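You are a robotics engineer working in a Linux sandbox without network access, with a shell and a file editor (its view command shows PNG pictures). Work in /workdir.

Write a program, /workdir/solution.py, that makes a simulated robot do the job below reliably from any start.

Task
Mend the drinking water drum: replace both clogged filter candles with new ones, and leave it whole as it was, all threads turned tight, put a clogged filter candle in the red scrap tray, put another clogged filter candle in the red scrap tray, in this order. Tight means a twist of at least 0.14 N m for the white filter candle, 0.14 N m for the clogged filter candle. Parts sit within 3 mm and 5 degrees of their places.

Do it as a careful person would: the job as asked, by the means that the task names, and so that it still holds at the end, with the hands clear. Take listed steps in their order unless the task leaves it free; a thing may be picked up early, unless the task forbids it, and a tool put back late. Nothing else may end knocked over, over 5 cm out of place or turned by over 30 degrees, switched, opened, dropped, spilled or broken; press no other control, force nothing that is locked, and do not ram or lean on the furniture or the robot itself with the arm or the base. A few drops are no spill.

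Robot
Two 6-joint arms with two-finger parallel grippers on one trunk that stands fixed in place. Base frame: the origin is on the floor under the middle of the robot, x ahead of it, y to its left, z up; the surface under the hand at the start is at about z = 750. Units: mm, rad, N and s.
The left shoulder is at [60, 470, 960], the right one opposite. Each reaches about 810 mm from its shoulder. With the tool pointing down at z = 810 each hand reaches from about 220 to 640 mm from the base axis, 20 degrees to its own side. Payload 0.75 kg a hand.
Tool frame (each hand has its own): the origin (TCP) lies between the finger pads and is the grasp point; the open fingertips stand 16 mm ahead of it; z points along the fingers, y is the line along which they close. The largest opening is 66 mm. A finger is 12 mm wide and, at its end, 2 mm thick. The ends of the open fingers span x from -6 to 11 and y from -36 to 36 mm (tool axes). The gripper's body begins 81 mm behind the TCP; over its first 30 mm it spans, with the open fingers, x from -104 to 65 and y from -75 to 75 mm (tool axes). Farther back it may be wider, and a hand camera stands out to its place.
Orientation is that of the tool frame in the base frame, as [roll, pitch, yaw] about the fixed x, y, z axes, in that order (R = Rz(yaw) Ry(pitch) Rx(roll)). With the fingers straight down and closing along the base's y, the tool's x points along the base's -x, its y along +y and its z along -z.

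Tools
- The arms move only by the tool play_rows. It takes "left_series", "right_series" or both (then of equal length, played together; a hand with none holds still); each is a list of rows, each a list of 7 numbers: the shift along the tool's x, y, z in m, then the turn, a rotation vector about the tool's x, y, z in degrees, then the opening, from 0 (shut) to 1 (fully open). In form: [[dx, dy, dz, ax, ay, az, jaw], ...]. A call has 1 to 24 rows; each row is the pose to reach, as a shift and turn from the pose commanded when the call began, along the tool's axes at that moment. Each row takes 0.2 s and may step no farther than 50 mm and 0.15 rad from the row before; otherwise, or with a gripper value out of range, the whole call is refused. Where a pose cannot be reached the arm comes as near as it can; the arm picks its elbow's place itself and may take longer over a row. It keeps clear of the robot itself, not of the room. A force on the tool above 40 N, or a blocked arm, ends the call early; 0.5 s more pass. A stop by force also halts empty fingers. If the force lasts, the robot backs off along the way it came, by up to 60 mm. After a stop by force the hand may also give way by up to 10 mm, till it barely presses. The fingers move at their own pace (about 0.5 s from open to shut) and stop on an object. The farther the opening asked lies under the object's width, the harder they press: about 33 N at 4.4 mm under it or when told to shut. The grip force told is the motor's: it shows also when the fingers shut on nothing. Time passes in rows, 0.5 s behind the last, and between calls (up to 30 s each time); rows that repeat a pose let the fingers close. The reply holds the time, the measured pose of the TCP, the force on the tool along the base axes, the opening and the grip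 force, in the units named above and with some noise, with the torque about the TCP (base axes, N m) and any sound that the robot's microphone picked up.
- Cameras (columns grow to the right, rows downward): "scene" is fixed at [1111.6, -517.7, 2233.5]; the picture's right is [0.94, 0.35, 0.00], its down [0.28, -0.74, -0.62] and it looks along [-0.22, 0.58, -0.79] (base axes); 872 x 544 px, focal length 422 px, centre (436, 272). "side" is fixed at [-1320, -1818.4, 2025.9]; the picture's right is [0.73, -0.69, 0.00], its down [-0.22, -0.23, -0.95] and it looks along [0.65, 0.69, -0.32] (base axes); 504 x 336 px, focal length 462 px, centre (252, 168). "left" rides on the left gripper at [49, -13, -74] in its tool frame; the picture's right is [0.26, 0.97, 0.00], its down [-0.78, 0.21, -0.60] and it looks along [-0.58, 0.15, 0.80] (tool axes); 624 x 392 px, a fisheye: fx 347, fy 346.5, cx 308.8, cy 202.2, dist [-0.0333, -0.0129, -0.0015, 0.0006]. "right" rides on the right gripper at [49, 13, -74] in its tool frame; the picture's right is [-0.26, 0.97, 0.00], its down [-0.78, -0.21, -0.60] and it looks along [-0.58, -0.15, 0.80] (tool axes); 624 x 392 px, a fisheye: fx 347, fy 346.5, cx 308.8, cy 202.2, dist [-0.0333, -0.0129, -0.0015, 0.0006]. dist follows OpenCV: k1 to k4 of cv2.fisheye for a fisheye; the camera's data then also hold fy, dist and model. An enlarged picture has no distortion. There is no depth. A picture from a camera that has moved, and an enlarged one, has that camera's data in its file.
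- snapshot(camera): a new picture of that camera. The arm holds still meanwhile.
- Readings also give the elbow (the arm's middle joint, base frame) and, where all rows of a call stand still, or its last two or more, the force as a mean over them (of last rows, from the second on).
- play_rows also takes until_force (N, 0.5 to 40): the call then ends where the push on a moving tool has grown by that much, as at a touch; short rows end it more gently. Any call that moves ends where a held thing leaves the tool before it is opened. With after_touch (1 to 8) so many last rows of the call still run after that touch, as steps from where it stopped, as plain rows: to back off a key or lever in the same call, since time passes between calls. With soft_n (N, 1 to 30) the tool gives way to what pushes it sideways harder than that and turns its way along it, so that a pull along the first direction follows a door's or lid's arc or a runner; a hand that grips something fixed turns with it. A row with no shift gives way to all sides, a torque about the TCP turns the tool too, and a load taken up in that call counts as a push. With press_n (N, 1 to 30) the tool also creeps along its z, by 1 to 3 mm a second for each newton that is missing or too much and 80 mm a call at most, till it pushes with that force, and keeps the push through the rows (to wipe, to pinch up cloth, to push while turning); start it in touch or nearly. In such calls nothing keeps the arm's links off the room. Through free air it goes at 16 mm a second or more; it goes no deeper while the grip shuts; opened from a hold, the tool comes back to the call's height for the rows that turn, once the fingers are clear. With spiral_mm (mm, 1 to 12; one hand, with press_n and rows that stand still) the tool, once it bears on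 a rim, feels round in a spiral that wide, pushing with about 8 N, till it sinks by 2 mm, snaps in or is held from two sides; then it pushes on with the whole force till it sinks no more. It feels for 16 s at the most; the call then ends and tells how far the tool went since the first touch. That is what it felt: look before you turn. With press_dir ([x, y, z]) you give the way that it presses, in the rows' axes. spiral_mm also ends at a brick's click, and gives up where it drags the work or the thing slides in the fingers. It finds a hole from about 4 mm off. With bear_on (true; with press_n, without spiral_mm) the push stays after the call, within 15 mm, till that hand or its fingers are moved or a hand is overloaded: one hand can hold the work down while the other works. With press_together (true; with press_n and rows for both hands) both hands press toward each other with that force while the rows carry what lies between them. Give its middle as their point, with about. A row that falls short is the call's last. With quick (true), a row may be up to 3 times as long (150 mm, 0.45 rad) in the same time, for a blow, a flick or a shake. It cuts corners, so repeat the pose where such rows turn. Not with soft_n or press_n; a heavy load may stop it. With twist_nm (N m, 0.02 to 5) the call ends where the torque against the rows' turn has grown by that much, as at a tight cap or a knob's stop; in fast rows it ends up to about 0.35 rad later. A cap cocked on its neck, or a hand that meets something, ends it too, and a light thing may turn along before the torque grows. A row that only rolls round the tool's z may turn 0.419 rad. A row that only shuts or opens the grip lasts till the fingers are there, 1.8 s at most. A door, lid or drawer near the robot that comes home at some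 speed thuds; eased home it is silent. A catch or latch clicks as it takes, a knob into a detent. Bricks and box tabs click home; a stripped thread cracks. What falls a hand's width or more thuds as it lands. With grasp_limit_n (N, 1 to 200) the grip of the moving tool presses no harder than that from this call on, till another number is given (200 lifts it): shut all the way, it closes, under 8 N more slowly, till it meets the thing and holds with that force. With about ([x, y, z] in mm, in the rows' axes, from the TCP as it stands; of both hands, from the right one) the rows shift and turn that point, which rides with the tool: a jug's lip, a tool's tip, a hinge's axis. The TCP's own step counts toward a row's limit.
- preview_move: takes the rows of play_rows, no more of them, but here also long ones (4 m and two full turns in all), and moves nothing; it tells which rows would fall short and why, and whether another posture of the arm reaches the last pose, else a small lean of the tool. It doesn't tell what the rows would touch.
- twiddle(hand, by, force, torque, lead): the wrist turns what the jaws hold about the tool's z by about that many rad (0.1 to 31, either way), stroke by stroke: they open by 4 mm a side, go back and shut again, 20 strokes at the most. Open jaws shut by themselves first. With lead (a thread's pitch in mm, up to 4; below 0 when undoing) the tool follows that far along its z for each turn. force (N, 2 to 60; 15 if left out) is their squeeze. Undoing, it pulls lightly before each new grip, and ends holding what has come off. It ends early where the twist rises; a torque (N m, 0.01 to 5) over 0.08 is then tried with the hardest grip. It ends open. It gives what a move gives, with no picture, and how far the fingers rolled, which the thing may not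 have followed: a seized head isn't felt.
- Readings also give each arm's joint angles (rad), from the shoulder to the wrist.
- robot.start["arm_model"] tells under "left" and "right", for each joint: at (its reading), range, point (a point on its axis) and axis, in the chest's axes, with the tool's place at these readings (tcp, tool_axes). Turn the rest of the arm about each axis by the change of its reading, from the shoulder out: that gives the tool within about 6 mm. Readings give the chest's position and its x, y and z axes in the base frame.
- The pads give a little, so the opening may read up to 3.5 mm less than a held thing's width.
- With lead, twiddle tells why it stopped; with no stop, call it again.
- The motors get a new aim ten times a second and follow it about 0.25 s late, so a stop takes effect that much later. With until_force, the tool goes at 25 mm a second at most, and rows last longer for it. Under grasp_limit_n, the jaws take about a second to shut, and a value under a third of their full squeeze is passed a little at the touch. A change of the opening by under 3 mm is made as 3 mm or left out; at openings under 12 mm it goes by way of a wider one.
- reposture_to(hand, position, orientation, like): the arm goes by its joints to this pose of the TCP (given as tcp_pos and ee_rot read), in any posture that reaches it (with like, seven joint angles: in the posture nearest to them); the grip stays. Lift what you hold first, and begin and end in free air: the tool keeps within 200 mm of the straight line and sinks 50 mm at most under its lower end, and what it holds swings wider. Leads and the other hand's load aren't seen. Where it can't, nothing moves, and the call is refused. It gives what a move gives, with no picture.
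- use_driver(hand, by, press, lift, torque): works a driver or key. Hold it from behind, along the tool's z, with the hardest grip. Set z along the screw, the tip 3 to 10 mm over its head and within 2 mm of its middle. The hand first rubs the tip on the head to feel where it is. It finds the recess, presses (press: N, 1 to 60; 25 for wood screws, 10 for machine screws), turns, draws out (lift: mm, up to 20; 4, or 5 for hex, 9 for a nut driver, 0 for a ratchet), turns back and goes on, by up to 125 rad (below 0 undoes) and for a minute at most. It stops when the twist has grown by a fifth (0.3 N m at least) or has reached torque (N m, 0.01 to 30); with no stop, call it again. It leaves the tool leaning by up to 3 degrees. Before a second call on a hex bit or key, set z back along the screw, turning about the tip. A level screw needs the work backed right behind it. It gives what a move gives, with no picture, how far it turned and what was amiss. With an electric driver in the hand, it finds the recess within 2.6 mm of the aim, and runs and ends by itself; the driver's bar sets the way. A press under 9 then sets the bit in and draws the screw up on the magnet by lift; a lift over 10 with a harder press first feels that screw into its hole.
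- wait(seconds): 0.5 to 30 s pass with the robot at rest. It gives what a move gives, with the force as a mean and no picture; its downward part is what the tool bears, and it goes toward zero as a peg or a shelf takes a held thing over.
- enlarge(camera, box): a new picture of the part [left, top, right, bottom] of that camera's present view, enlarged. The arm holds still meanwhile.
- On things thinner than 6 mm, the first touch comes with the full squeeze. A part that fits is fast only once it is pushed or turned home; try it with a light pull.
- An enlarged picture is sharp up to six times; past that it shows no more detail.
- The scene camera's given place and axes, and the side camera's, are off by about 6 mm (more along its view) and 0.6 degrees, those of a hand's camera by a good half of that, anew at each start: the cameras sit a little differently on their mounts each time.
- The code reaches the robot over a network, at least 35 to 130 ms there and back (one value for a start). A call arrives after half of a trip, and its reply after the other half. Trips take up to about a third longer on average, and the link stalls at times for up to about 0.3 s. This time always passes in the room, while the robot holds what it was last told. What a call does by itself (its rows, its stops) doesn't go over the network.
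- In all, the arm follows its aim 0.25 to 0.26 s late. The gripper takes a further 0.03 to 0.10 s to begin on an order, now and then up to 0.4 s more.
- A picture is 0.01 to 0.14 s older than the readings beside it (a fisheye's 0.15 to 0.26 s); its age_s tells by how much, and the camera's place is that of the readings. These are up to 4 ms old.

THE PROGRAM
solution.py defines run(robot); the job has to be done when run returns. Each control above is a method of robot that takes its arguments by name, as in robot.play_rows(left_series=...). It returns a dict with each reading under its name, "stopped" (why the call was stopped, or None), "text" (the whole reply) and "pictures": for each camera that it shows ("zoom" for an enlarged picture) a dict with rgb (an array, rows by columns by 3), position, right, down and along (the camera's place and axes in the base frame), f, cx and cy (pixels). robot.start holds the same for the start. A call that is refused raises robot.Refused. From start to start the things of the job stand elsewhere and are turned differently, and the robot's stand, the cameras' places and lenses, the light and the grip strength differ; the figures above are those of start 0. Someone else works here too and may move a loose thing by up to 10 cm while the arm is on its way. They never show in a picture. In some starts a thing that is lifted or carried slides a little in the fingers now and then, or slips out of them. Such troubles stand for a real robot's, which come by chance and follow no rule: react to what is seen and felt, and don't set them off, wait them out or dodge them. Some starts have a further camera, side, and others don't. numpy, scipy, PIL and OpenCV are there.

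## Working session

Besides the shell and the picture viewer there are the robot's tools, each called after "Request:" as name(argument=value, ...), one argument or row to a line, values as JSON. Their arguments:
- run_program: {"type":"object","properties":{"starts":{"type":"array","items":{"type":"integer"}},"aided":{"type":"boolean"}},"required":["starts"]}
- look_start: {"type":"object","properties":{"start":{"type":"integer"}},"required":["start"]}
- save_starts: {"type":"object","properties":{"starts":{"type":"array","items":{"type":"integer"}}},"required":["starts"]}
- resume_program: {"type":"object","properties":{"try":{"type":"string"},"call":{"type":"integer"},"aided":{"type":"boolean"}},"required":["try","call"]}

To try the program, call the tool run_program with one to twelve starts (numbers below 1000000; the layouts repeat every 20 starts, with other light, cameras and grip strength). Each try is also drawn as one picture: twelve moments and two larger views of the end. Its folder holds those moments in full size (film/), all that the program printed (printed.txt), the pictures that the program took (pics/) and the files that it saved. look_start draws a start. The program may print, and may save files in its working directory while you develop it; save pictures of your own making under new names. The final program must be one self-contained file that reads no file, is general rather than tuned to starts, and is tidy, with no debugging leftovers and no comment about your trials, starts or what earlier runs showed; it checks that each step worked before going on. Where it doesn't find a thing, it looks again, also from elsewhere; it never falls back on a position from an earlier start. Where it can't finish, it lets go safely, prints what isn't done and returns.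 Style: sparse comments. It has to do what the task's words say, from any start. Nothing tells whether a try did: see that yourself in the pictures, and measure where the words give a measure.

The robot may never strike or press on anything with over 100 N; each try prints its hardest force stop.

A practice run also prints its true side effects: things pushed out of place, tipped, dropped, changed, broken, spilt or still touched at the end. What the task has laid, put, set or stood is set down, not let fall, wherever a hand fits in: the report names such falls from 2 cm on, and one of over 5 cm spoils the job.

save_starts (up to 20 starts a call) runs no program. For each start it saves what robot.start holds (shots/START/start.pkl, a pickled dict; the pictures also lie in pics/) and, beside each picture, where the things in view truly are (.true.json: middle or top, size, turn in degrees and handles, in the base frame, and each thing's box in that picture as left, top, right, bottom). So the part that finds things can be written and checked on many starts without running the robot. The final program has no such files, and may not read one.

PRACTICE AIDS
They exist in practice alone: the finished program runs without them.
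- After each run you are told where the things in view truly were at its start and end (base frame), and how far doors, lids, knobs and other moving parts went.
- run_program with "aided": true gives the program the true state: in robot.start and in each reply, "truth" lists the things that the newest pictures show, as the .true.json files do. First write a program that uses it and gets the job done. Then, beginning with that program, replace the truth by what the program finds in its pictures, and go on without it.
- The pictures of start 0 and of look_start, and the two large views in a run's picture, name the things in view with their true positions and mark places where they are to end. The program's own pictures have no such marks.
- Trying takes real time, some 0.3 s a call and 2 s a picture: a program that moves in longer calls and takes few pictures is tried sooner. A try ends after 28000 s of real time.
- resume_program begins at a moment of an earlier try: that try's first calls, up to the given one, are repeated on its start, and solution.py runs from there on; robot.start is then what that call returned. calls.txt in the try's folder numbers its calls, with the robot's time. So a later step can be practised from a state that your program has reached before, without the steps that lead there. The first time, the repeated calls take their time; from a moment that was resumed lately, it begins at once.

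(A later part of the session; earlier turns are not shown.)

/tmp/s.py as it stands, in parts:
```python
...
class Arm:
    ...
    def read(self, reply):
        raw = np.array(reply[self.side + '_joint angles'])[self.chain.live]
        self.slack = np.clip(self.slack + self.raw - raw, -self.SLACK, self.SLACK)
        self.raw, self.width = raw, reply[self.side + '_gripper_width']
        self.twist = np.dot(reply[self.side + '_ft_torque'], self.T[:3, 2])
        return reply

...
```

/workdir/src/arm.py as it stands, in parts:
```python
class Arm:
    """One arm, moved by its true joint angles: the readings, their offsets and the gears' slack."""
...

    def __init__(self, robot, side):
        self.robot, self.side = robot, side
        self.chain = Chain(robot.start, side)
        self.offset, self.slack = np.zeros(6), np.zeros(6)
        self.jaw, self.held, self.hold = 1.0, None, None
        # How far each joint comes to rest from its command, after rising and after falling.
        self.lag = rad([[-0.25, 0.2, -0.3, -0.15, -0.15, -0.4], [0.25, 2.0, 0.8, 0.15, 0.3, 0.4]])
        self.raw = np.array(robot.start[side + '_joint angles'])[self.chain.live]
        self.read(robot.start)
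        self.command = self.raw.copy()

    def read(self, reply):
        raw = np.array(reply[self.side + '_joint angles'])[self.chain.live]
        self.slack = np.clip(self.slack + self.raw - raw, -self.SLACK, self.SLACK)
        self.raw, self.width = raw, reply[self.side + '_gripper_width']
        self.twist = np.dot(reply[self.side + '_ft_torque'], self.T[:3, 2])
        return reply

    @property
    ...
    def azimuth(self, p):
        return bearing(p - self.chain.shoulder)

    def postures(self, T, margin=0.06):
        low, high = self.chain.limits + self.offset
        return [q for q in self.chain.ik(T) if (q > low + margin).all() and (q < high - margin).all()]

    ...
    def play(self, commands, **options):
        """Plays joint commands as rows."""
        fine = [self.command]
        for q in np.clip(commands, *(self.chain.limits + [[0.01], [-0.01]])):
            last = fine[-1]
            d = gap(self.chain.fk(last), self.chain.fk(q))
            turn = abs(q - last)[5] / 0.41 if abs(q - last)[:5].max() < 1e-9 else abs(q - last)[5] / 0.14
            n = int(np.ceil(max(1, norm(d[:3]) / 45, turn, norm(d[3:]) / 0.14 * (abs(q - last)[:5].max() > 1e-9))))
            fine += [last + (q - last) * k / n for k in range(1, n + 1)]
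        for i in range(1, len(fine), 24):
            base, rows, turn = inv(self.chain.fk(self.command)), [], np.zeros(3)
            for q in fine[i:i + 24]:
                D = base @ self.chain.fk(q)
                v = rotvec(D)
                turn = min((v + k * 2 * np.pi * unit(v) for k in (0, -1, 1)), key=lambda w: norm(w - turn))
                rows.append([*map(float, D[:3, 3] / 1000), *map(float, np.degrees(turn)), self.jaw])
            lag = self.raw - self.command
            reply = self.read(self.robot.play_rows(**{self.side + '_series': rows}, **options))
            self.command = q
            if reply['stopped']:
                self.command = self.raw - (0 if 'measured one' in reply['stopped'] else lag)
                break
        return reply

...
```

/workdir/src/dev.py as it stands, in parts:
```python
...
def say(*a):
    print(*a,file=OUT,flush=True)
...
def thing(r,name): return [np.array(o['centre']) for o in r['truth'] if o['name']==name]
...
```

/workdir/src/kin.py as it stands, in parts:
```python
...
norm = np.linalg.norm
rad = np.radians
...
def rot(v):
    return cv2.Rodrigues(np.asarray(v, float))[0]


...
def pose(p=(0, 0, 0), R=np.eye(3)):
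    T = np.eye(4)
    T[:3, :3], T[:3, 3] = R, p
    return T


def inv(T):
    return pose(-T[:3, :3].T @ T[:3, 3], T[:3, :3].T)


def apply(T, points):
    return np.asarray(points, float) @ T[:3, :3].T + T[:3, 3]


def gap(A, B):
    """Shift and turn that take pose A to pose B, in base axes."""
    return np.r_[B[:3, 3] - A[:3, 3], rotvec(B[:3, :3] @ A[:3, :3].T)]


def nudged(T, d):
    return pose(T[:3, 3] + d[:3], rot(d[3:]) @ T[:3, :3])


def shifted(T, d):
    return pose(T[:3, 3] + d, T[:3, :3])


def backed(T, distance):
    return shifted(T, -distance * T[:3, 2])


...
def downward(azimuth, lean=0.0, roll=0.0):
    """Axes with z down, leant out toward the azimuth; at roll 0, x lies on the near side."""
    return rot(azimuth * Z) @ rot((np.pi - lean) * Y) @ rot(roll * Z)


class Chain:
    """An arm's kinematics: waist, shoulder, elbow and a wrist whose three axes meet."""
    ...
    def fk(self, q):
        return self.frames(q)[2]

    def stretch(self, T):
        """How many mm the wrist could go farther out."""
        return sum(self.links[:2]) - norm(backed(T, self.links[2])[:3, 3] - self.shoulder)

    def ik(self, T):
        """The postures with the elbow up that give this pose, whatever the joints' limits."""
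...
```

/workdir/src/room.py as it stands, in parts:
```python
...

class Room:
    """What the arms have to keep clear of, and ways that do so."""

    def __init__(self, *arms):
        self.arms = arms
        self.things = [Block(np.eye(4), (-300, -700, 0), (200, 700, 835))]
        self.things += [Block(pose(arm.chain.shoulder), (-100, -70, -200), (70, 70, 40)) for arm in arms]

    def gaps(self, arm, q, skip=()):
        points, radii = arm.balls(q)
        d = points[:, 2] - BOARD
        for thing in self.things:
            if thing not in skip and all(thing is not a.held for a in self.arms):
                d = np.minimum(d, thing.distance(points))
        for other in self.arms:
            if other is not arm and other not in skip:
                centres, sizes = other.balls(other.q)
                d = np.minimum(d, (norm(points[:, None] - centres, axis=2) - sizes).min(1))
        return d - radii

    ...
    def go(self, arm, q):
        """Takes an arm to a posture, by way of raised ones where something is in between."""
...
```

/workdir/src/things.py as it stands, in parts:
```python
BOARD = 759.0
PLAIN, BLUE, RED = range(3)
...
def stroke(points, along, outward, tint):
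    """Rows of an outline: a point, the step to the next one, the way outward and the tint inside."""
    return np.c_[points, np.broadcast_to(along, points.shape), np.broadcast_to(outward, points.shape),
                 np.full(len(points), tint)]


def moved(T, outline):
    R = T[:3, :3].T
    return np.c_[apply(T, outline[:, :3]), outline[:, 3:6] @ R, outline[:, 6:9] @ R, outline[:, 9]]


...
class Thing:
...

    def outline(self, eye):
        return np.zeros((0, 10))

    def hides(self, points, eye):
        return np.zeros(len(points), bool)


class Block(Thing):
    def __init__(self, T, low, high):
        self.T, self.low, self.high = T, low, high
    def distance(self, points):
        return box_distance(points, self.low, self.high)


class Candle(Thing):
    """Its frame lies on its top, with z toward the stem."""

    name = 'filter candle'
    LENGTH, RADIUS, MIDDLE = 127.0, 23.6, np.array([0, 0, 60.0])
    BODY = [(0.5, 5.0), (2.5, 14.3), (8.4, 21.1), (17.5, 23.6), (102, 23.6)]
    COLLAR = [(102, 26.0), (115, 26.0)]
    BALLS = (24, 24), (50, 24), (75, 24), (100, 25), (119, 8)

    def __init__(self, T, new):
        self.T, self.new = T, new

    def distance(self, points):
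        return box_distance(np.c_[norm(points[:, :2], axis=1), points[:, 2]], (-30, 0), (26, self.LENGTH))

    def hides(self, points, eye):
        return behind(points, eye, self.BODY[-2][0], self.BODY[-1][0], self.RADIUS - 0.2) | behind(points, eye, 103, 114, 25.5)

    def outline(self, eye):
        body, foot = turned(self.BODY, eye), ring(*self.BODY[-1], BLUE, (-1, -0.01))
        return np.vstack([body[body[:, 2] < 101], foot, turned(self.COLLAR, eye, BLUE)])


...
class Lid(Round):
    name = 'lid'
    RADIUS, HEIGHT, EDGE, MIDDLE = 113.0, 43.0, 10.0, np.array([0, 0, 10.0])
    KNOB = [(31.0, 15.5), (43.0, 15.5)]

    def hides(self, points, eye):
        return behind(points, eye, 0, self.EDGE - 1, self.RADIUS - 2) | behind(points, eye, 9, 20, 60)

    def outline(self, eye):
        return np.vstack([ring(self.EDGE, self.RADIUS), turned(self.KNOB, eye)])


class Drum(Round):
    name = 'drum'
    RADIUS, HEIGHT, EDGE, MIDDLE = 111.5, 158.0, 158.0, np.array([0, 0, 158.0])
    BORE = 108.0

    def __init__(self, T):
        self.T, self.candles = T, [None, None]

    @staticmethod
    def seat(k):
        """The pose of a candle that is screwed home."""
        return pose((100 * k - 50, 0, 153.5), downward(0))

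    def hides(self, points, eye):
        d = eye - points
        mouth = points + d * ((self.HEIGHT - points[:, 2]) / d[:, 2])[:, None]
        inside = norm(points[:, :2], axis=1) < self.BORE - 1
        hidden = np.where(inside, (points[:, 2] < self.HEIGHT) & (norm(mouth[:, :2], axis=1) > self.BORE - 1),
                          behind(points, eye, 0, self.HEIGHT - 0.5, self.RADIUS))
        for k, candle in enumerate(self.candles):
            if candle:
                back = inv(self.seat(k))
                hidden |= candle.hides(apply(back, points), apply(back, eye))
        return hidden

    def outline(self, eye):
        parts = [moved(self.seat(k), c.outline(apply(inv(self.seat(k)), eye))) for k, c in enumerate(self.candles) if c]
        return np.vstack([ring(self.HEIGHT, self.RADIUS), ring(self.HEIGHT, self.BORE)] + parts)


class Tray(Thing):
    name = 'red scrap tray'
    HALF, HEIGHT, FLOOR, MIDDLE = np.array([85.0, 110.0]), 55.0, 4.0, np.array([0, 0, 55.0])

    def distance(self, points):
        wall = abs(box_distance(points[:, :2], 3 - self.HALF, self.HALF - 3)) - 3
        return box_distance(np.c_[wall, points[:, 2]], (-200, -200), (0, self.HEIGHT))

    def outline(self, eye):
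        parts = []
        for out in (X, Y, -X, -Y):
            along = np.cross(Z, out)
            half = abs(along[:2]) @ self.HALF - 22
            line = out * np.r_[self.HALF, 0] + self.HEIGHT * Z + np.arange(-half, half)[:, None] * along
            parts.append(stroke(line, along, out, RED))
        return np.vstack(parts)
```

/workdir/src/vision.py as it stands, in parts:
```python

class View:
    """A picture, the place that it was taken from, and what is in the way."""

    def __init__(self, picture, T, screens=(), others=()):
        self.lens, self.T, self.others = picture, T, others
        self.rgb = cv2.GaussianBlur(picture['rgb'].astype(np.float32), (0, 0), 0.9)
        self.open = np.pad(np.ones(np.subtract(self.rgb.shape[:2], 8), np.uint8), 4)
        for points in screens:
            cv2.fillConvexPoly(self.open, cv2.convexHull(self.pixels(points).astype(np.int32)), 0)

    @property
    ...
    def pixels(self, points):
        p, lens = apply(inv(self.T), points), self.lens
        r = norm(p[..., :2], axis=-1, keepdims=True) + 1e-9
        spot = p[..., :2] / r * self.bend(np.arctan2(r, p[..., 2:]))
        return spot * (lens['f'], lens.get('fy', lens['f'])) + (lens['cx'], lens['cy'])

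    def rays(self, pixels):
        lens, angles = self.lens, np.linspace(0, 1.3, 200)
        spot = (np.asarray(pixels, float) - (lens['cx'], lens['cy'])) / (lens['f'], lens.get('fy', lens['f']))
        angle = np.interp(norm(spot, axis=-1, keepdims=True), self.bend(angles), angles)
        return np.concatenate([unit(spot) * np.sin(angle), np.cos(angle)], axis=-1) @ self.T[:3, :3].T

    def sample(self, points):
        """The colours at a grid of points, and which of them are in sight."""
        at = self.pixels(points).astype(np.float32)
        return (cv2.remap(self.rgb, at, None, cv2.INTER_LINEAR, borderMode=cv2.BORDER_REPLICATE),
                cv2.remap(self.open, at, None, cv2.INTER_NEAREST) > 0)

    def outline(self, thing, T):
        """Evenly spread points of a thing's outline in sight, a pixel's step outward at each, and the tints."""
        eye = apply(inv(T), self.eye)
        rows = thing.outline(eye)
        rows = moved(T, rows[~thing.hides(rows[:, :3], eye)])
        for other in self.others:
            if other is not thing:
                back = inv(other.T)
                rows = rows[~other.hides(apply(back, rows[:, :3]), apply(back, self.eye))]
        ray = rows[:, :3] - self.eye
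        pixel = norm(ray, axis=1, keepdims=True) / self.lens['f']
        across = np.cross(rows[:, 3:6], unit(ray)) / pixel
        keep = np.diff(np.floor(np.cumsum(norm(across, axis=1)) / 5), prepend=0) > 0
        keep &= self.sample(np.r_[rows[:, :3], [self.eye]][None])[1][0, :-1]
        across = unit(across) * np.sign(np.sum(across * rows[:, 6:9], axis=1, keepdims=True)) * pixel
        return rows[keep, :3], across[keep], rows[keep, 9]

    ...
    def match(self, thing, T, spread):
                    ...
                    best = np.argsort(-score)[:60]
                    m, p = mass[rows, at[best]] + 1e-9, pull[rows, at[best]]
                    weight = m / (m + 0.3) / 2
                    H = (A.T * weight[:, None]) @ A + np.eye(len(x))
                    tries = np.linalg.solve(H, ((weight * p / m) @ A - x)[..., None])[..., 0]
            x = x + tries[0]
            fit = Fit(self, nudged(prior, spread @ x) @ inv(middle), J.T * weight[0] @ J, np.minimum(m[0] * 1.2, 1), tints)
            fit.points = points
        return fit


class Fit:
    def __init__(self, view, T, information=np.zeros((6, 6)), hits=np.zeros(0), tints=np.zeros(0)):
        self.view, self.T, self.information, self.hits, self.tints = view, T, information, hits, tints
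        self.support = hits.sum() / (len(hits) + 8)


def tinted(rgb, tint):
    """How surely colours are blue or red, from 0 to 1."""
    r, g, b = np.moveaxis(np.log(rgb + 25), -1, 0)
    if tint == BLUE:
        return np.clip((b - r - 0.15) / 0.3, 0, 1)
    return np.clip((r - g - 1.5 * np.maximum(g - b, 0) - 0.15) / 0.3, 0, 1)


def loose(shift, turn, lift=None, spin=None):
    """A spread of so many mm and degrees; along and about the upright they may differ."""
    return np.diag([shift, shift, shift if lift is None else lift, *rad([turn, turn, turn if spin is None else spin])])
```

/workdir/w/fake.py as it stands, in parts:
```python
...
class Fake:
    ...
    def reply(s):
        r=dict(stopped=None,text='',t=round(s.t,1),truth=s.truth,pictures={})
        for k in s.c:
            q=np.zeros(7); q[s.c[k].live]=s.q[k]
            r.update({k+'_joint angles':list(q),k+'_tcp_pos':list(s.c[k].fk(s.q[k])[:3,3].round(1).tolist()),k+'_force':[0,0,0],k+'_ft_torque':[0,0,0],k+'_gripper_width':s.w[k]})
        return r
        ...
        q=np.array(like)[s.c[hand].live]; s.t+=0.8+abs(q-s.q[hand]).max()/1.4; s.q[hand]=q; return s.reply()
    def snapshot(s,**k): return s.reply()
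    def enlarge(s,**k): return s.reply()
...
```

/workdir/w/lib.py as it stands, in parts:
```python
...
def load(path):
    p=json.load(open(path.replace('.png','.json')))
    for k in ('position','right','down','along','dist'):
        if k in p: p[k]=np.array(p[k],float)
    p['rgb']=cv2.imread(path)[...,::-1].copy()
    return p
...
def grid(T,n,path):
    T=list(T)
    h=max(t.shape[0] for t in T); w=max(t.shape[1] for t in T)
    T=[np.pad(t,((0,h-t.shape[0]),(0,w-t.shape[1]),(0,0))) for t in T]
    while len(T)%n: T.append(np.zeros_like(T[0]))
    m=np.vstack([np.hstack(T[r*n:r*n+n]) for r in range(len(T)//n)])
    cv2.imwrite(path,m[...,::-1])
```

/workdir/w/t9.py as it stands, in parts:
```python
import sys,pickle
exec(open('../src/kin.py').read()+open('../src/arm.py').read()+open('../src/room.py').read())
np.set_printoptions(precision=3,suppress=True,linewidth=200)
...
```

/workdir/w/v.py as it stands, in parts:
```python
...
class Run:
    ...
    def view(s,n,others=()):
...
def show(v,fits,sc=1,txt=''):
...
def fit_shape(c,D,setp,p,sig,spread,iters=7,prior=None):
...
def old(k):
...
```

View /workdir/w/o.png

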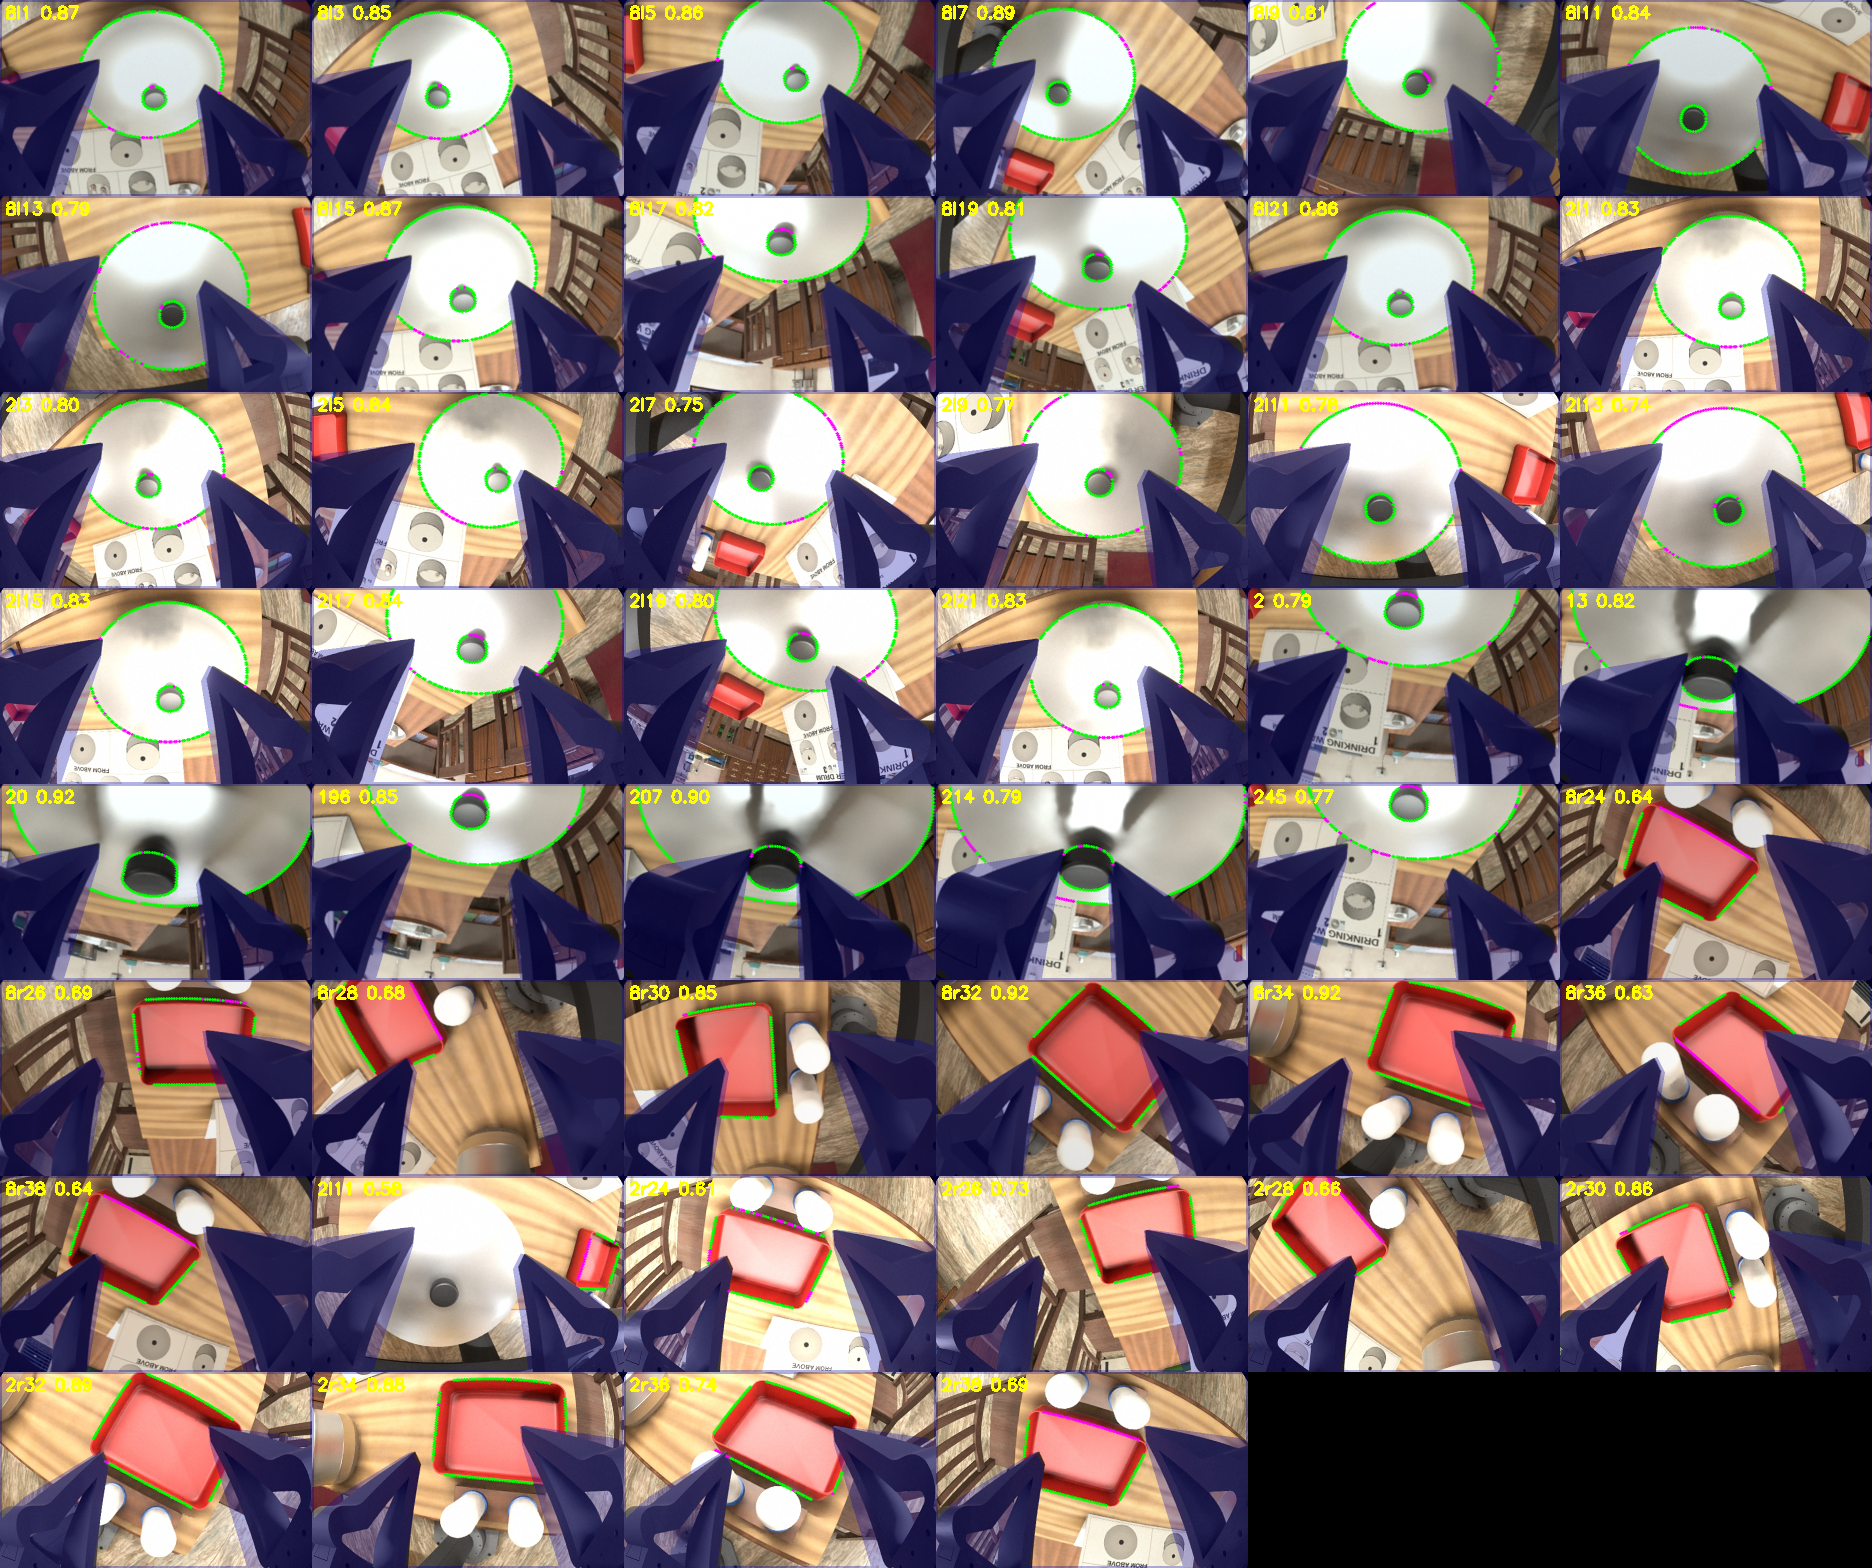

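```bash
cd /workdir && python - <<'E'
s=open('src/things.py').read()
s=s.replace("KNOB = [(31.0, 15.5), (43.0, 15.5)]","KNOB = [(31.1, 15.45), (41.5, 15.45), (43.0, 13.9)]").replace("113.0, 43.0, 10.0, np.array([0, 0, 10.0])","113.0, 43.0, 10.6, np.array([0, 0, 10.0])")
i=s.index("    def outline(self, eye):\n        parts = []\n        for out in (X, Y")
s=s[:i]+'''    def outline(self, eye):
        parts = []
        for out in (X, Y, -X, -Y):
            along, side = np.cross(Z, out), out * np.r_[self.HALF, 0]
            half = abs(along[:2]) @ self.HALF - 22
            level, outward = (self.FOOT[0] * Z - self.FOOT[1] * out, out - Z) if (eye - side) @ out > 0 else (self.HEIGHT * Z, out + Z)
            parts.append(stroke(side + level + np.arange(-half, half)[:, None] * along, along, outward, RED))
        return np.vstack(parts)
'''
s=s.replace("    name = 'red scrap tray'\n","    name = 'red scrap tray'\n    FOOT = 0, 0\n")
s=s.replace("return pose((100 * k - 50, 0, 153.5), downward(0))","return pose((Drum.SEAT[0] * (2 * k - 1), 0, Drum.SEAT[1]), downward(0))").replace("    BORE = 108.0\n","    BORE, SEAT = 108.0, (50, 153.5)\n")
open('src/things.py','w').write(s)
E
cd w; cat > t14.py <<'E'
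from v import *
DT=[]
for k,p in ((8,[480,350,909]),(2,[530,250,909])):
    for v in old(k):
        if len(v.outline(Tray(None),pose(np.add(p,[43,-485,-150])))[0])>50: DT.append([v,pose(np.add(p,[43,-485,-150]))])
def sett(p): Tray.HALF=np.array(p[:2]); Tray.FOOT=p[2:]
G=fit_shape(Tray(None),DT,sett,[85,110,0,0],[2,1e-3,3,3],loose(5,1.5))
for d,f in zip(DT,G): print(d[0].n,round(f.support,2),gap(d[1],f.T)*[1,1,1,57,57,57])
r=Run('011_start8'); D=[]; dr=Drum(None); dr.candles=[Candle(None,0),Candle(None,0)]
for n in (24,31,37,39,48,52,169,174,184,190,193):
    v=r.view(n); o=[o for o in v.truth if o['name']=='filter drum']
    if o: D.append([v,pose(np.array(o[0]['centre'])*[1,1,0]+759*Z,rot(rad(o[0]['yaw'])*Z))])
def setd(p): Drum.BORE=p[0]; Drum.SEAT=p[1:3]; Drum.RADIUS=p[3]
F=fit_shape(dr,D,setd,[108,50,153.5,111.5],[2,1,2,1],loose(4,1.5))
for d,f in zip(D,F): print(d[0].n,round(f.support,2),gap(d[1],f.T)*[1,1,1,57,57,57])
grid([show(f.view,[f],0.6) for f in F+G[:9]],5,'o.png')
E
python t14.py
```

```text
[ 85.83 110.     4.07   1.21] [0.15 0.   6.58 1.81] 0.829
[ 85.85 110.     7.48   0.47] [0.15 0.   6.8  1.83] 0.831
[ 85.88 110.    10.76  -0.15] [0.15 0.   7.02 1.88] 0.829
[ 85.88 110.    11.94  -0.53] [0.16 0.   7.37 1.97] 0.833
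[ 85.88 110.    12.95  -0.81] [0.16 0.   7.43 1.99] 0.83
[ 85.88 110.    13.98  -1.01] [0.16 0.   7.47 2.01] 0.832
[ 85.87 110.    14.38  -1.12] [0.16 0.   7.54 2.02] 0.833
8r24 0.78 [ 2.97 -1.54 -4.75 -0.66 -0.65  0.32]
8r26 0.84 [ 3.58 -6.02 -3.26  0.24  0.68 -0.94]
8r28 0.73 [ 2.08  2.26 -2.92 -0.05 -0.45  0.64]
8r30 0.83 [ 5.57  0.13 -6.97  2.53  1.58  0.47]
8r32 0.93 [-1.76  2.15 -5.48  0.15  0.29  0.09]
8r34 0.92 [-1.22  2.65 -4.44  0.11  0.68  0.3 ]
8r36 0.8 [-1.96  3.82 -1.9   0.33  0.7   0.88]
8r38 0.79 [ 1.7  -0.36 -3.56 -0.58 -0.61  0.01]
2r24 0.78 [ 3.88  0.82 -5.57 -0.11 -0.28 -0.11]
2r26 0.9 [ 2.63 -1.4  -3.76  0.11  0.04 -0.78]
2r28 0.73 [-0.74  5.39 -5.69 -0.2  -0.7   0.11]
2r30 0.9 [-0.6  -0.03 -3.29  1.04  0.58  0.  ]
2r32 0.89 [ 3.01 -1.39 -3.21 -0.25  0.46 -0.44]
2r34 0.88 [ 0.88 -0.82 -3.29 -0.22  1.09 -0.23]
2r36 0.84 [ 7.22  1.14 -1.08 -0.06  0.02 -0.31]
2r38 0.79 [-0.36  3.07 -5.4  -0.12  0.03  0.32]
[108.86  50.29 153.46 113.52] [0.12 0.04 0.09 0.13] 0.683
[109.08  50.35 153.47 113.88] [0.11 0.04 0.08 0.12] 0.789
[109.17  50.38 153.49 113.98] [0.11 0.04 0.08 0.12] 0.797
[109.31  50.4  153.51 114.15] [0.13 0.05 0.09 0.13] 0.796
[109.36  50.42 153.52 114.22] [0.13 0.05 0.09 0.13] 0.796
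[109.38  50.42 153.53 114.24] [0.13 0.05 0.09 0.13] 0.796
[109.39  50.42 153.53 114.25] [0.13 0.05 0.09 0.13] 0.795
24 0.72 [-9.08 -0.81 -2.26  0.16  1.27 -0.94]
31 0.88 [-3.88 -0.57 -0.58  0.33  0.04  0.04]
37 0.83 [-1.67  1.96  0.03  0.2   0.06 -0.64]
39 0.84 [-1.6   1.53 -0.75  0.21  0.04 -0.73]
48 0.84 [-2.58  0.17 -0.78  0.04  0.14 -0.33]
52 0.7 [-0.68  2.18  0.32 -0.   -0.55 -0.94]
169 0.8 [-2.43 -3.98 -0.35  0.23  0.09 -0.05]
174 0.79 [-2.75 -3.76 -0.4   0.15  0.11 -0.31]
184 0.84 [-3.14 -3.1  -0.58  0.13  0.12 -0.1 ]
190 0.87 [-2.31 -2.47 -0.09  0.19  0.04  0.04]
193 0.65 [ 1.74 -1.86 -1.47  0.17  0.2  -0.49]
```

View /workdir/w/o.png

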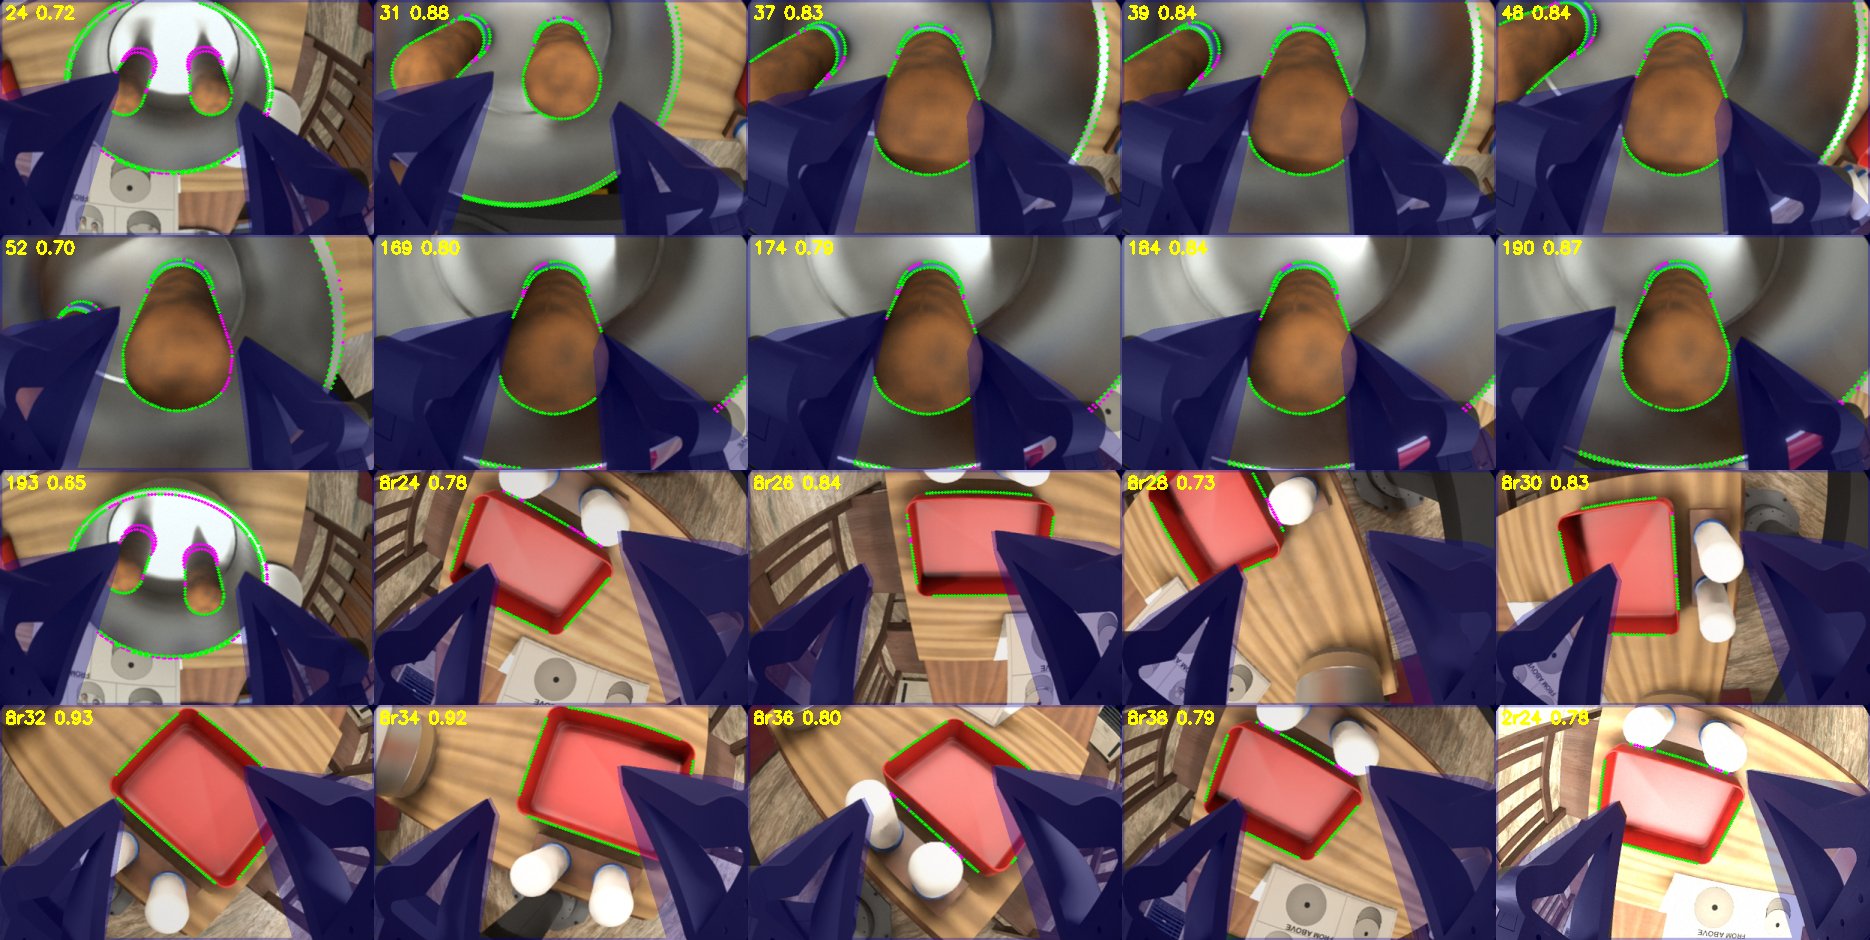

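```bash
cd /workdir
cat > build.sh <<'E'
#!/bin/bash
cd /workdir/src; if [ "$1" = final ]; then cat kin.py things.py vision.py arm.py room.py survey.py job.py main.py > ../solution.py
else cat kin.py things.py vision.py arm.py room.py survey.py $( [ -f job.py ] && echo job.py ) dev.py $1.py > ../solution.py; fi
E
chmod +x build.sh
python - <<'E'
s=open('src/things.py').read()
s=s.replace("BORE, SEAT = 108.0, (50, 153.5)","BORE, SEAT = 108.5, (50, 153.5)").replace("111.5, 158.0, 158.0,","113.3, 158.0, 158.0,")
s=s.replace("(2.5, 14.3), (8.4, 21.1), (17.5, 23.6), (102, 23.6)]","(2.5, 14.2), (8.4, 20.9), (17.4, 23.4), (101.5, 23.4)]").replace("[(102, 26.0), (115, 26.0)]","[(101.5, 25.8), (114.5, 25.8)]").replace("127.0, 23.6,","127.0, 23.4,").replace("body[:, 2] < 101","body[:, 2] < 100.5").replace("103, 114, 25.5","102, 114, 25.4")
s=s.replace("np.array([85.0, 110.0])","np.array([85.0, 109.0])").replace("FOOT = 0, 0","FOOT = 3, 0")
open('src/things.py','w').write(s)

s=open('src/vision.py').read()
s=s.replace('''    def outline(self, thing, T):
        """Evenly spread points of a thing's outline in sight, a pixel's step outward at each, and the tints."""
        eye = apply(inv(T), self.eye)
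        rows = thing.outline(eye)
        rows = moved(T, rows[~thing.hides(rows[:, :3], eye)])
        for other in self.others:
''','''    def spot(self, pixel, height):
        ray = self.rays(pixel)
        return self.eye + ray * (height - self.eye[2]) / min(ray[2], -0.1)

    def blobs(self, tint, height):
        """Where the largest patches of a tint lie, if they are at this height."""
        mask = (tinted(self.rgb, tint) > 0.5) * self.open
        _, _, stats, centres = cv2.connectedComponentsWithStats(cv2.dilate(mask, np.ones((7, 7))))
        return [self.spot(centres[k], height) for k in np.argsort(-stats[:, 4])[:8] if k and stats[k, 4] > 90]

    def outline(self, thing, T, whole=False):
        """Evenly spread points of a thing's outline in sight, a pixel's step outward at each, and the tints."""
        eye = apply(inv(T), self.eye)
        rows = thing.outline(eye)
        rows = moved(T, rows[~thing.hides(rows[:, :3], eye)])
        for other in () if whole else self.others:
''')
s=s.replace("        keep &= self.sample(np.r_[rows[:, :3], [self.eye]][None])[1][0, :-1]\n","        keep &= whole | self.sample(np.r_[rows[:, :3], [self.eye]][None])[1][0, :-1]\n")
s=s.replace('''        return fit


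class Fit''','''        return fit

    def scan(self, thing, anchors, radius):
        """The likeliest poses of a thing within a level shift of some given ones."""
        slopes = cv2.Sobel(self.rgb, -1, 1, 0) + 1j * cv2.Sobel(self.rgb, -1, 0, 1)
        grain = np.sum(slopes ** 2, 2) / (np.sum(abs(slopes) ** 2, 2) + (0.2 * (self.rgb.mean(2) + 70)) ** 2) * self.open
        grain = cv2.GaussianBlur(np.dstack([grain.real, grain.imag]).astype(np.float32), (0, 0), 2.5)
        found = []
        for T in anchors:
            points, steps, _ = self.outline(thing, T, True)
            if len(points) < 12:
                continue
            points, steps = (v[::len(points) // 50 + 1] for v in (points, steps))
            across = (self.pixels(points + steps) - self.pixels(points)) @ (1, 1j)
            step = max(norm(steps, axis=1).mean() * 4, radius / 20)
            line = np.arange(-radius, radius + step, step)
            shifts = np.array(list(itertools.product(line, line, [0])))
            seen = cv2.remap(grain, self.pixels(points + shifts[:, None]).astype(np.float32), None, cv2.INTER_LINEAR)
            score = np.mean((seen @ (1, 1j) * np.exp(-2j * np.angle(across))).real, axis=1)
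            found.append((score.max(), shifted(T, shifts[score.argmax()])))
        best = []
        for _, T in sorted(found, key=lambda f: -f[0]):
            if len(best) < 6 and all(norm(gap(T, B) * [1, 1, 0.3, 60, 60, 60]) > 15 for B in best):
                best.append(T)
        return best


class Fit''')
open('src/vision.py','w').write(s)

s=open('src/arm.py').read()
s=s.replace('''    def __init__(self, robot, side):
        self.robot, self.side = robot, side
        self.chain = Chain(robot.start, side)
        self.offset, self.slack = np.zeros(6), np.zeros(6)
''','''    # Likely errors of the joints' zeros and of the camera's place and turn on the hand.
    ERROR = np.r_[np.full(6, rad(2.5)), np.full(3, 2.5), np.full(3, rad(0.3))]
    FINGER = np.array([(7, -1, 17), (-7, -1, 17), (7, 4, 17), (-7, 4, 17), (14, 34, -25), (18, 45, -50),
                       (-16, -1, -60), (16, 2, -60), (20, 60, -70), (-16, -1, -81)])

    def __init__(self, room, side):
        self.room, self.robot, self.side = room, room.robot, side
        start = self.robot.start
        self.chain = Chain(start, side)
        self.error, self.slack = np.zeros(12), np.zeros(6)
''')
s=s.replace('''        self.raw = np.array(robot.start[side + '_joint angles'])[self.chain.live]
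        self.read(robot.start)
        self.command = self.raw.copy()

    def read(self, reply):
        raw = np.array(reply[self.side + '_joint angles'])[self.chain.live]
        self.slack = np.clip(self.slack + self.raw - raw, -self.SLACK, self.SLACK)
        self.raw, self.width = raw, reply[self.side + '_gripper_width']
        self.twist = np.dot(reply[self.side + '_ft_torque'], self.T[:3, 2])
        return reply
''','''        self.raw = self.command = np.array(start[side + '_joint angles'])[self.chain.live]
        self.mount = inv(self.chain.fk(self.raw)) @ camera_pose(start['pictures'][side])
        self.read(start)

    def track(self, raw):
        self.slack, self.raw = np.clip(self.slack + self.raw - raw, -self.SLACK, self.SLACK), raw

    def read(self, reply):
        self.track(np.array(reply[self.side + '_joint angles'])[self.chain.live])
        self.width = reply[self.side + '_gripper_width']
        self.twist = np.dot(reply[self.side + '_ft_torque'], self.T[:3, 2])

    def camera(self, joints, error):
        return self.chain.fk(joints + error[:6]) @ nudged(self.mount, error[6:])

    def look(self):
        picture = self.robot.snapshot(camera=self.side)['pictures'][self.side]
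        told = self.chain.ik(camera_pose(picture) @ inv(self.mount))
        self.track(next((q for q in told if abs(q - self.raw).max() < 0.02), self.raw))
        fingers = [apply(self.T, (self.FINGER + self.width / 2 * Y) * (1, s, 1)) for s in (1, -1)]
        view = View(picture, self.camera(self.raw + self.slack, self.error), fingers, self.room.placed())
        view.arm, view.joints = self, self.raw + self.slack
        return view

    def aim(self, point, distance, axes):
        """The tool's pose for a look at a point along the z of some axes, clear of the fingers."""
        camera = backed(pose(point, axes), distance) @ pose(R=rot(np.pi / 2 * Z) @ rot(rad(-14) * X))
        return camera @ inv(self.mount)

    @property
    def offset(self):
        return self.error[:6]
''')
s=s.replace("self.read(self.robot.","self.room.read(self.robot.")
open('src/arm.py','w').write(s)

s=open('old/room_v1.py').read()
s='\n\n'+s[s.index('class Room:'):]
s=s.replace('''    def __init__(self, *arms):
        self.arms = arms
        self.things = [Block(np.eye(4), (-300, -700, 0), (200, 700, 835))]
        self.things += [Block(pose(arm.chain.shoulder), (-100, -70, -200), (70, 70, 40)) for arm in arms]
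''','''    def __init__(self, robot):
        self.robot = robot
        self.arms = Arm(self, 'left'), Arm(self, 'right')
        self.things = [Block(np.eye(4), (-300, -700, 0), (200, 700, 835))]
        self.things += [Block(pose(arm.chain.shoulder), (-100, -70, -200), (70, 70, 40)) for arm in self.arms]

    def read(self, reply):
        for arm in self.arms:
            arm.read(reply)
        return reply

    def placed(self):
        """All things, the held ones at their present places."""
        for arm in self.arms:
            if arm.held:
                arm.held.T = arm.T @ arm.hold
        return list(self.things)
''').replace("thing.distance(points))","thing.distance(apply(inv(thing.T), points)))")
open('src/room.py','w').write(s)
s=open('src/vision.py').read()
s=s.replace('''

class View:''','''

def camera_pose(picture):
    axes = np.c_[picture['right'], picture['down'], picture['along']]
    return pose(picture['position'], Rotation.from_matrix(axes).as_matrix())


class View:''',1)
open('src/vision.py','w').write(s)
E
cat > src/survey.py <<'E'
E
cat > src/m8.py <<'E'
def main(robot):
    room=Room(robot); L,R=room.arms; ARMS.update(left=L,right=R)
    D=thing(robot.start,'drum lid') or [thing(robot.start,'red scrap tray')[0]+[-43,485,0]]
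    D=D[0]*[1,1,0]+BOARD*Z
    room.things+=[Lid(pose(D+150*Z)),Tray(pose(D+[43,-485,0])),*[Candle(pose(D+[-95,y,131],downward(0)),True) for y in (-535,-445)],Block(pose(D+[219,0,0],rot(rad(30)*Y)),(0,-416,-200),(200,4,305))]
    rng=np.random.default_rng(int(D[0]+D[1]))
    def visit(a,options):
        for T in options:
            qs=[q for q in a.postures(T,0.12) if abs(q[4])>0.3 and a.chain.stretch(T)>15 and room.gaps(a,q).min()>45]
            if qs:
                q=qs[rng.integers(len(qs))]
                try: room.go(a,q); a.look(); return
                except Trouble as e: say('trouble',e)
        say('no view')
    for a,s,own,far in ((L,1,D+160*Z,D+[0,-485,50]),(R,-1,D+[-10,-485,50],D+160*Z)):
        P=np.array([470,250*s,850.]); visit(a,[a.aim(P,420,downward(a.azimuth(P),rad(25)))])
        for k in range(9):
            visit(a,(a.aim(own,rng.uniform(200,300)+(s<0)*50,downward(rng.uniform(-np.pi,np.pi),rad(rng.uniform(5,50)),rng.uniform(-np.pi,np.pi))) for _ in range(400)))
        for k in range(2):
            visit(a,(a.aim(far,rng.uniform(330,430),downward(a.azimuth(far)+rng.uniform(-.6,.6),rad(rng.uniform(30,55)),rng.uniform(-1,1))) for _ in range(400)))
        room.go(a,np.r_[0.5,-0.4,1.4,0,1.5,0])
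E
./build.sh m8; cd w; python - <<'E'
s=open('fake.py').read()
s=s.replace("    def snapshot(s,**k): return s.reply()","""    def snapshot(s,camera):
        p=dict(s.start['pictures'][camera]); c=s.c[camera]
        T=s.c[camera].fk(s.q[camera])@s.g['inv'](c.fk(np.array(s.start[camera+'_joint angles'])[c.live]))@s.g['camera_pose'](p)
        p.update(position=T[:3,3],right=T[:3,0],down=T[:3,1],along=T[:3,2]); return dict(s.reply(),pictures={camera:p})""")
open('fake.py','w').write(s)
E
time python fake.py 10; grep -c snapshot log.txt; grep -v '^#' log.txt; grep repo log.txt | cut -c1-130 | tail -40; python - <<'E'
import pickle
for n in (0,8):
    s=pickle.load(open(f'/workdir/shots/{n}/start.pkl','rb')); print(s['left_joint angles'],s['right_joint angles'])
E
```

```text
23
no view
real 09:36:28 09:36:31
#1 t1.6 repo l 0  [353.4, 309.2, 1173.6] q [ 0.5  -0.07  1.27  0.01  1.86 -0.24] F [0, 0, 0] M [0, 0, 0] w 66 
#3 t4.8 repo l 0  [554.2, 195.4, 1025.0] q [ 0.41  0.66  0.73 -2.85 -1.56  0.28] F [0, 0, 0] M [0, 0, 0] w 66 
#5 t8.3 repo l 0  [486.5, 239.8, 1032.0] q [0.19 0.24 1.58 0.88 1.19 0.38] F [0, 0, 0] M [0, 0, 0] w 66 
#7 t9.8 repo l 0  [392.5, 209.8, 1041.5] q [ 0.71  0.11  1.51 -0.1   1.37 -0.24] F [0, 0, 0] M [0, 0, 0] w 66 
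#8 t11.3 repo l 0  [376.0, 119.8, 1051.1] q [ 1.22  0.37  1.45 -1.08  1.54 -0.82] F [0, 0, 0] M [0, 0, 0] w 66 
#10 t13.0 repo l 0  [411.1, 196.4, 1085.7] q [ 0.76  0.1   1.4  -0.23  1.37  0.4 ] F [0, 0, 0] M [0, 0, 0] w 66 
#11 t14.6 repo l 0  [501.8, 214.1, 1080.7] q [0.32 0.24 1.35 0.61 1.19 1.6 ] F [0, 0, 0] M [0, 0, 0] w 66 
#13 t16.9 repo l 0  [444.5, 133.4, 1046.4] q [ 0.93  0.17  1.61  2.38 -0.9   0.39] F [0, 0, 0] M [0, 0, 0] w 66 
#15 t18.0 repo l 0  [491.0, 144.4, 1038.0] q [ 0.81  0.37  1.24  2.66 -1.18  0.68] F [0, 0, 0] M [0, 0, 0] w 66 
#17 t20.7 repo l 0  [503.6, 193.8, 1087.6] q [0.39 0.42 0.98 0.45 1.51 1.32] F [0, 0, 0] M [0, 0, 0] w 66 
#19 t22.1 repo l 0  [459.8, 183.2, 1049.6] q [0.56 0.22 1.37 0.18 1.21 0.54] F [0, 0, 0] M [0, 0, 0] w 66 
#21 t24.1 repo l 0  [486.5, 239.5, 1037.9] q [ 0.4   0.2   1.44  0.26  1.17 -1.13] F [0, 0, 0] M [0, 0, 0] w 66 
#23 t27.1 repo l 0  [438.0, -105.3, 997.3] q [ 1.04  0.76  0.8   2.9  -0.83  1.94] F [0, 0, 0] M [0, 0, 0] w 66 
#25 t29.9 repo l 0  [332.9, 322.9, 1261.7] q [ 0.5  -0.4   1.4  -0.    1.5  -0.01] F [0, 0, 0] M [0, 0, 0] w 66 
#26 t31.7 repo r 0  [355.3, -316.3, 1169.0] q [ 0.48 -0.07  1.28 -0.01  1.86 -0.28] F [0, 0, 0] M [0, 0, 0] w 66 
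#28 t35.0 repo r 0  [546.2, -429.8, 972.6] q [-0.2   0.61  1.18 -2.38 -1.65 -1.96] F [0, 0, 0] M [0, 0, 0] w 66 
#30 t38.3 repo r 0  [469.5, -260.8, 1007.2] q [ 0.61  0.59  0.95 -0.33  1.91 -0.  ] F [0, 0, 0] M [0, 0, 0] w 66 
#32 t41.3 repo r 0  [378.7, -276.0, 986.3] q [ 0.72 -0.06  1.94  2.77 -1.08 -2.05] F [0, 0, 0] M [0, 0, 0] w 66 
#34 t44.8 repo r 0  [421.8, -296.8, 983.8] q [ 0.81  0.09  1.93 -0.88  1.17 -1.08] F [0, 0, 0] M [0, 0, 0] w 66 
#36 t48.2 repo r 0  [509.7, -291.8, 1053.0] q [ 0.41  0.24  1.3  -0.07  1.32  2.56] F [0, 0, 0] M [0, 0, 0] w 66 
#38 t52.9 repo r 0  [502.1, -275.6, 1057.3] q [ 0.57  0.25  1.31 -0.39  1.35 -2.91] F [0, 0, 0] M [0, 0, 0] w 66 
#40 t55.6 repo r 0  [477.5, -310.5, 976.8] q [ 0.47  0.42  1.29 -0.23  1.58 -0.16] F [0, 0, 0] M [0, 0, 0] w 66 
#42 t56.8 repo r 0  [435.0, -245.3, 964.2] q [ 0.87  0.5   1.43 -0.78  1.65 -0.57] F [0, 0, 0] M [0, 0, 0] w 66 
#44 t60.0 repo r 0  [531.6, -385.2, 1027.2] q [-0.03  0.47  1.1  -2.62 -1.67 -1.97] F [0, 0, 0] M [0, 0, 0] w 66 
#46 t63.0 repo r 0  [397.7, -39.7, 1136.2] q [0.81 0.38 0.9  0.28 1.38 0.12] F [0, 0, 0] M [0, 0, 0] w 66 
#48 t65.0 repo r 0  [456.9, -76.9, 1103.1] q [ 0.76  0.22  1.32  0.07  0.85 -1.59] F [0, 0, 0] M [0, 0, 0] w 66 
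#50 t66.9 repo r 0  [332.9, -323.1, 1261.7] q [ 0.5  -0.4   1.4  -0.    1.5   0.01] F [0, 0, 0] M [0, 0, 0] w 66 
[0.878, 0.147, 0.0, 1.393, 0.0, 1.613, 0.878] [1.059, 0.314, 0.0, 1.161, 0.0, 1.681, 1.056]
[0.663, -0.045, 0.0, 1.445, 0.0, 1.752, 0.661] [1.11, 0.691, 0.0, 0.531, 0.002, 1.934, 1.107]
real	0m3.570s
user	0m3.493s
sys	0m0.157s
```

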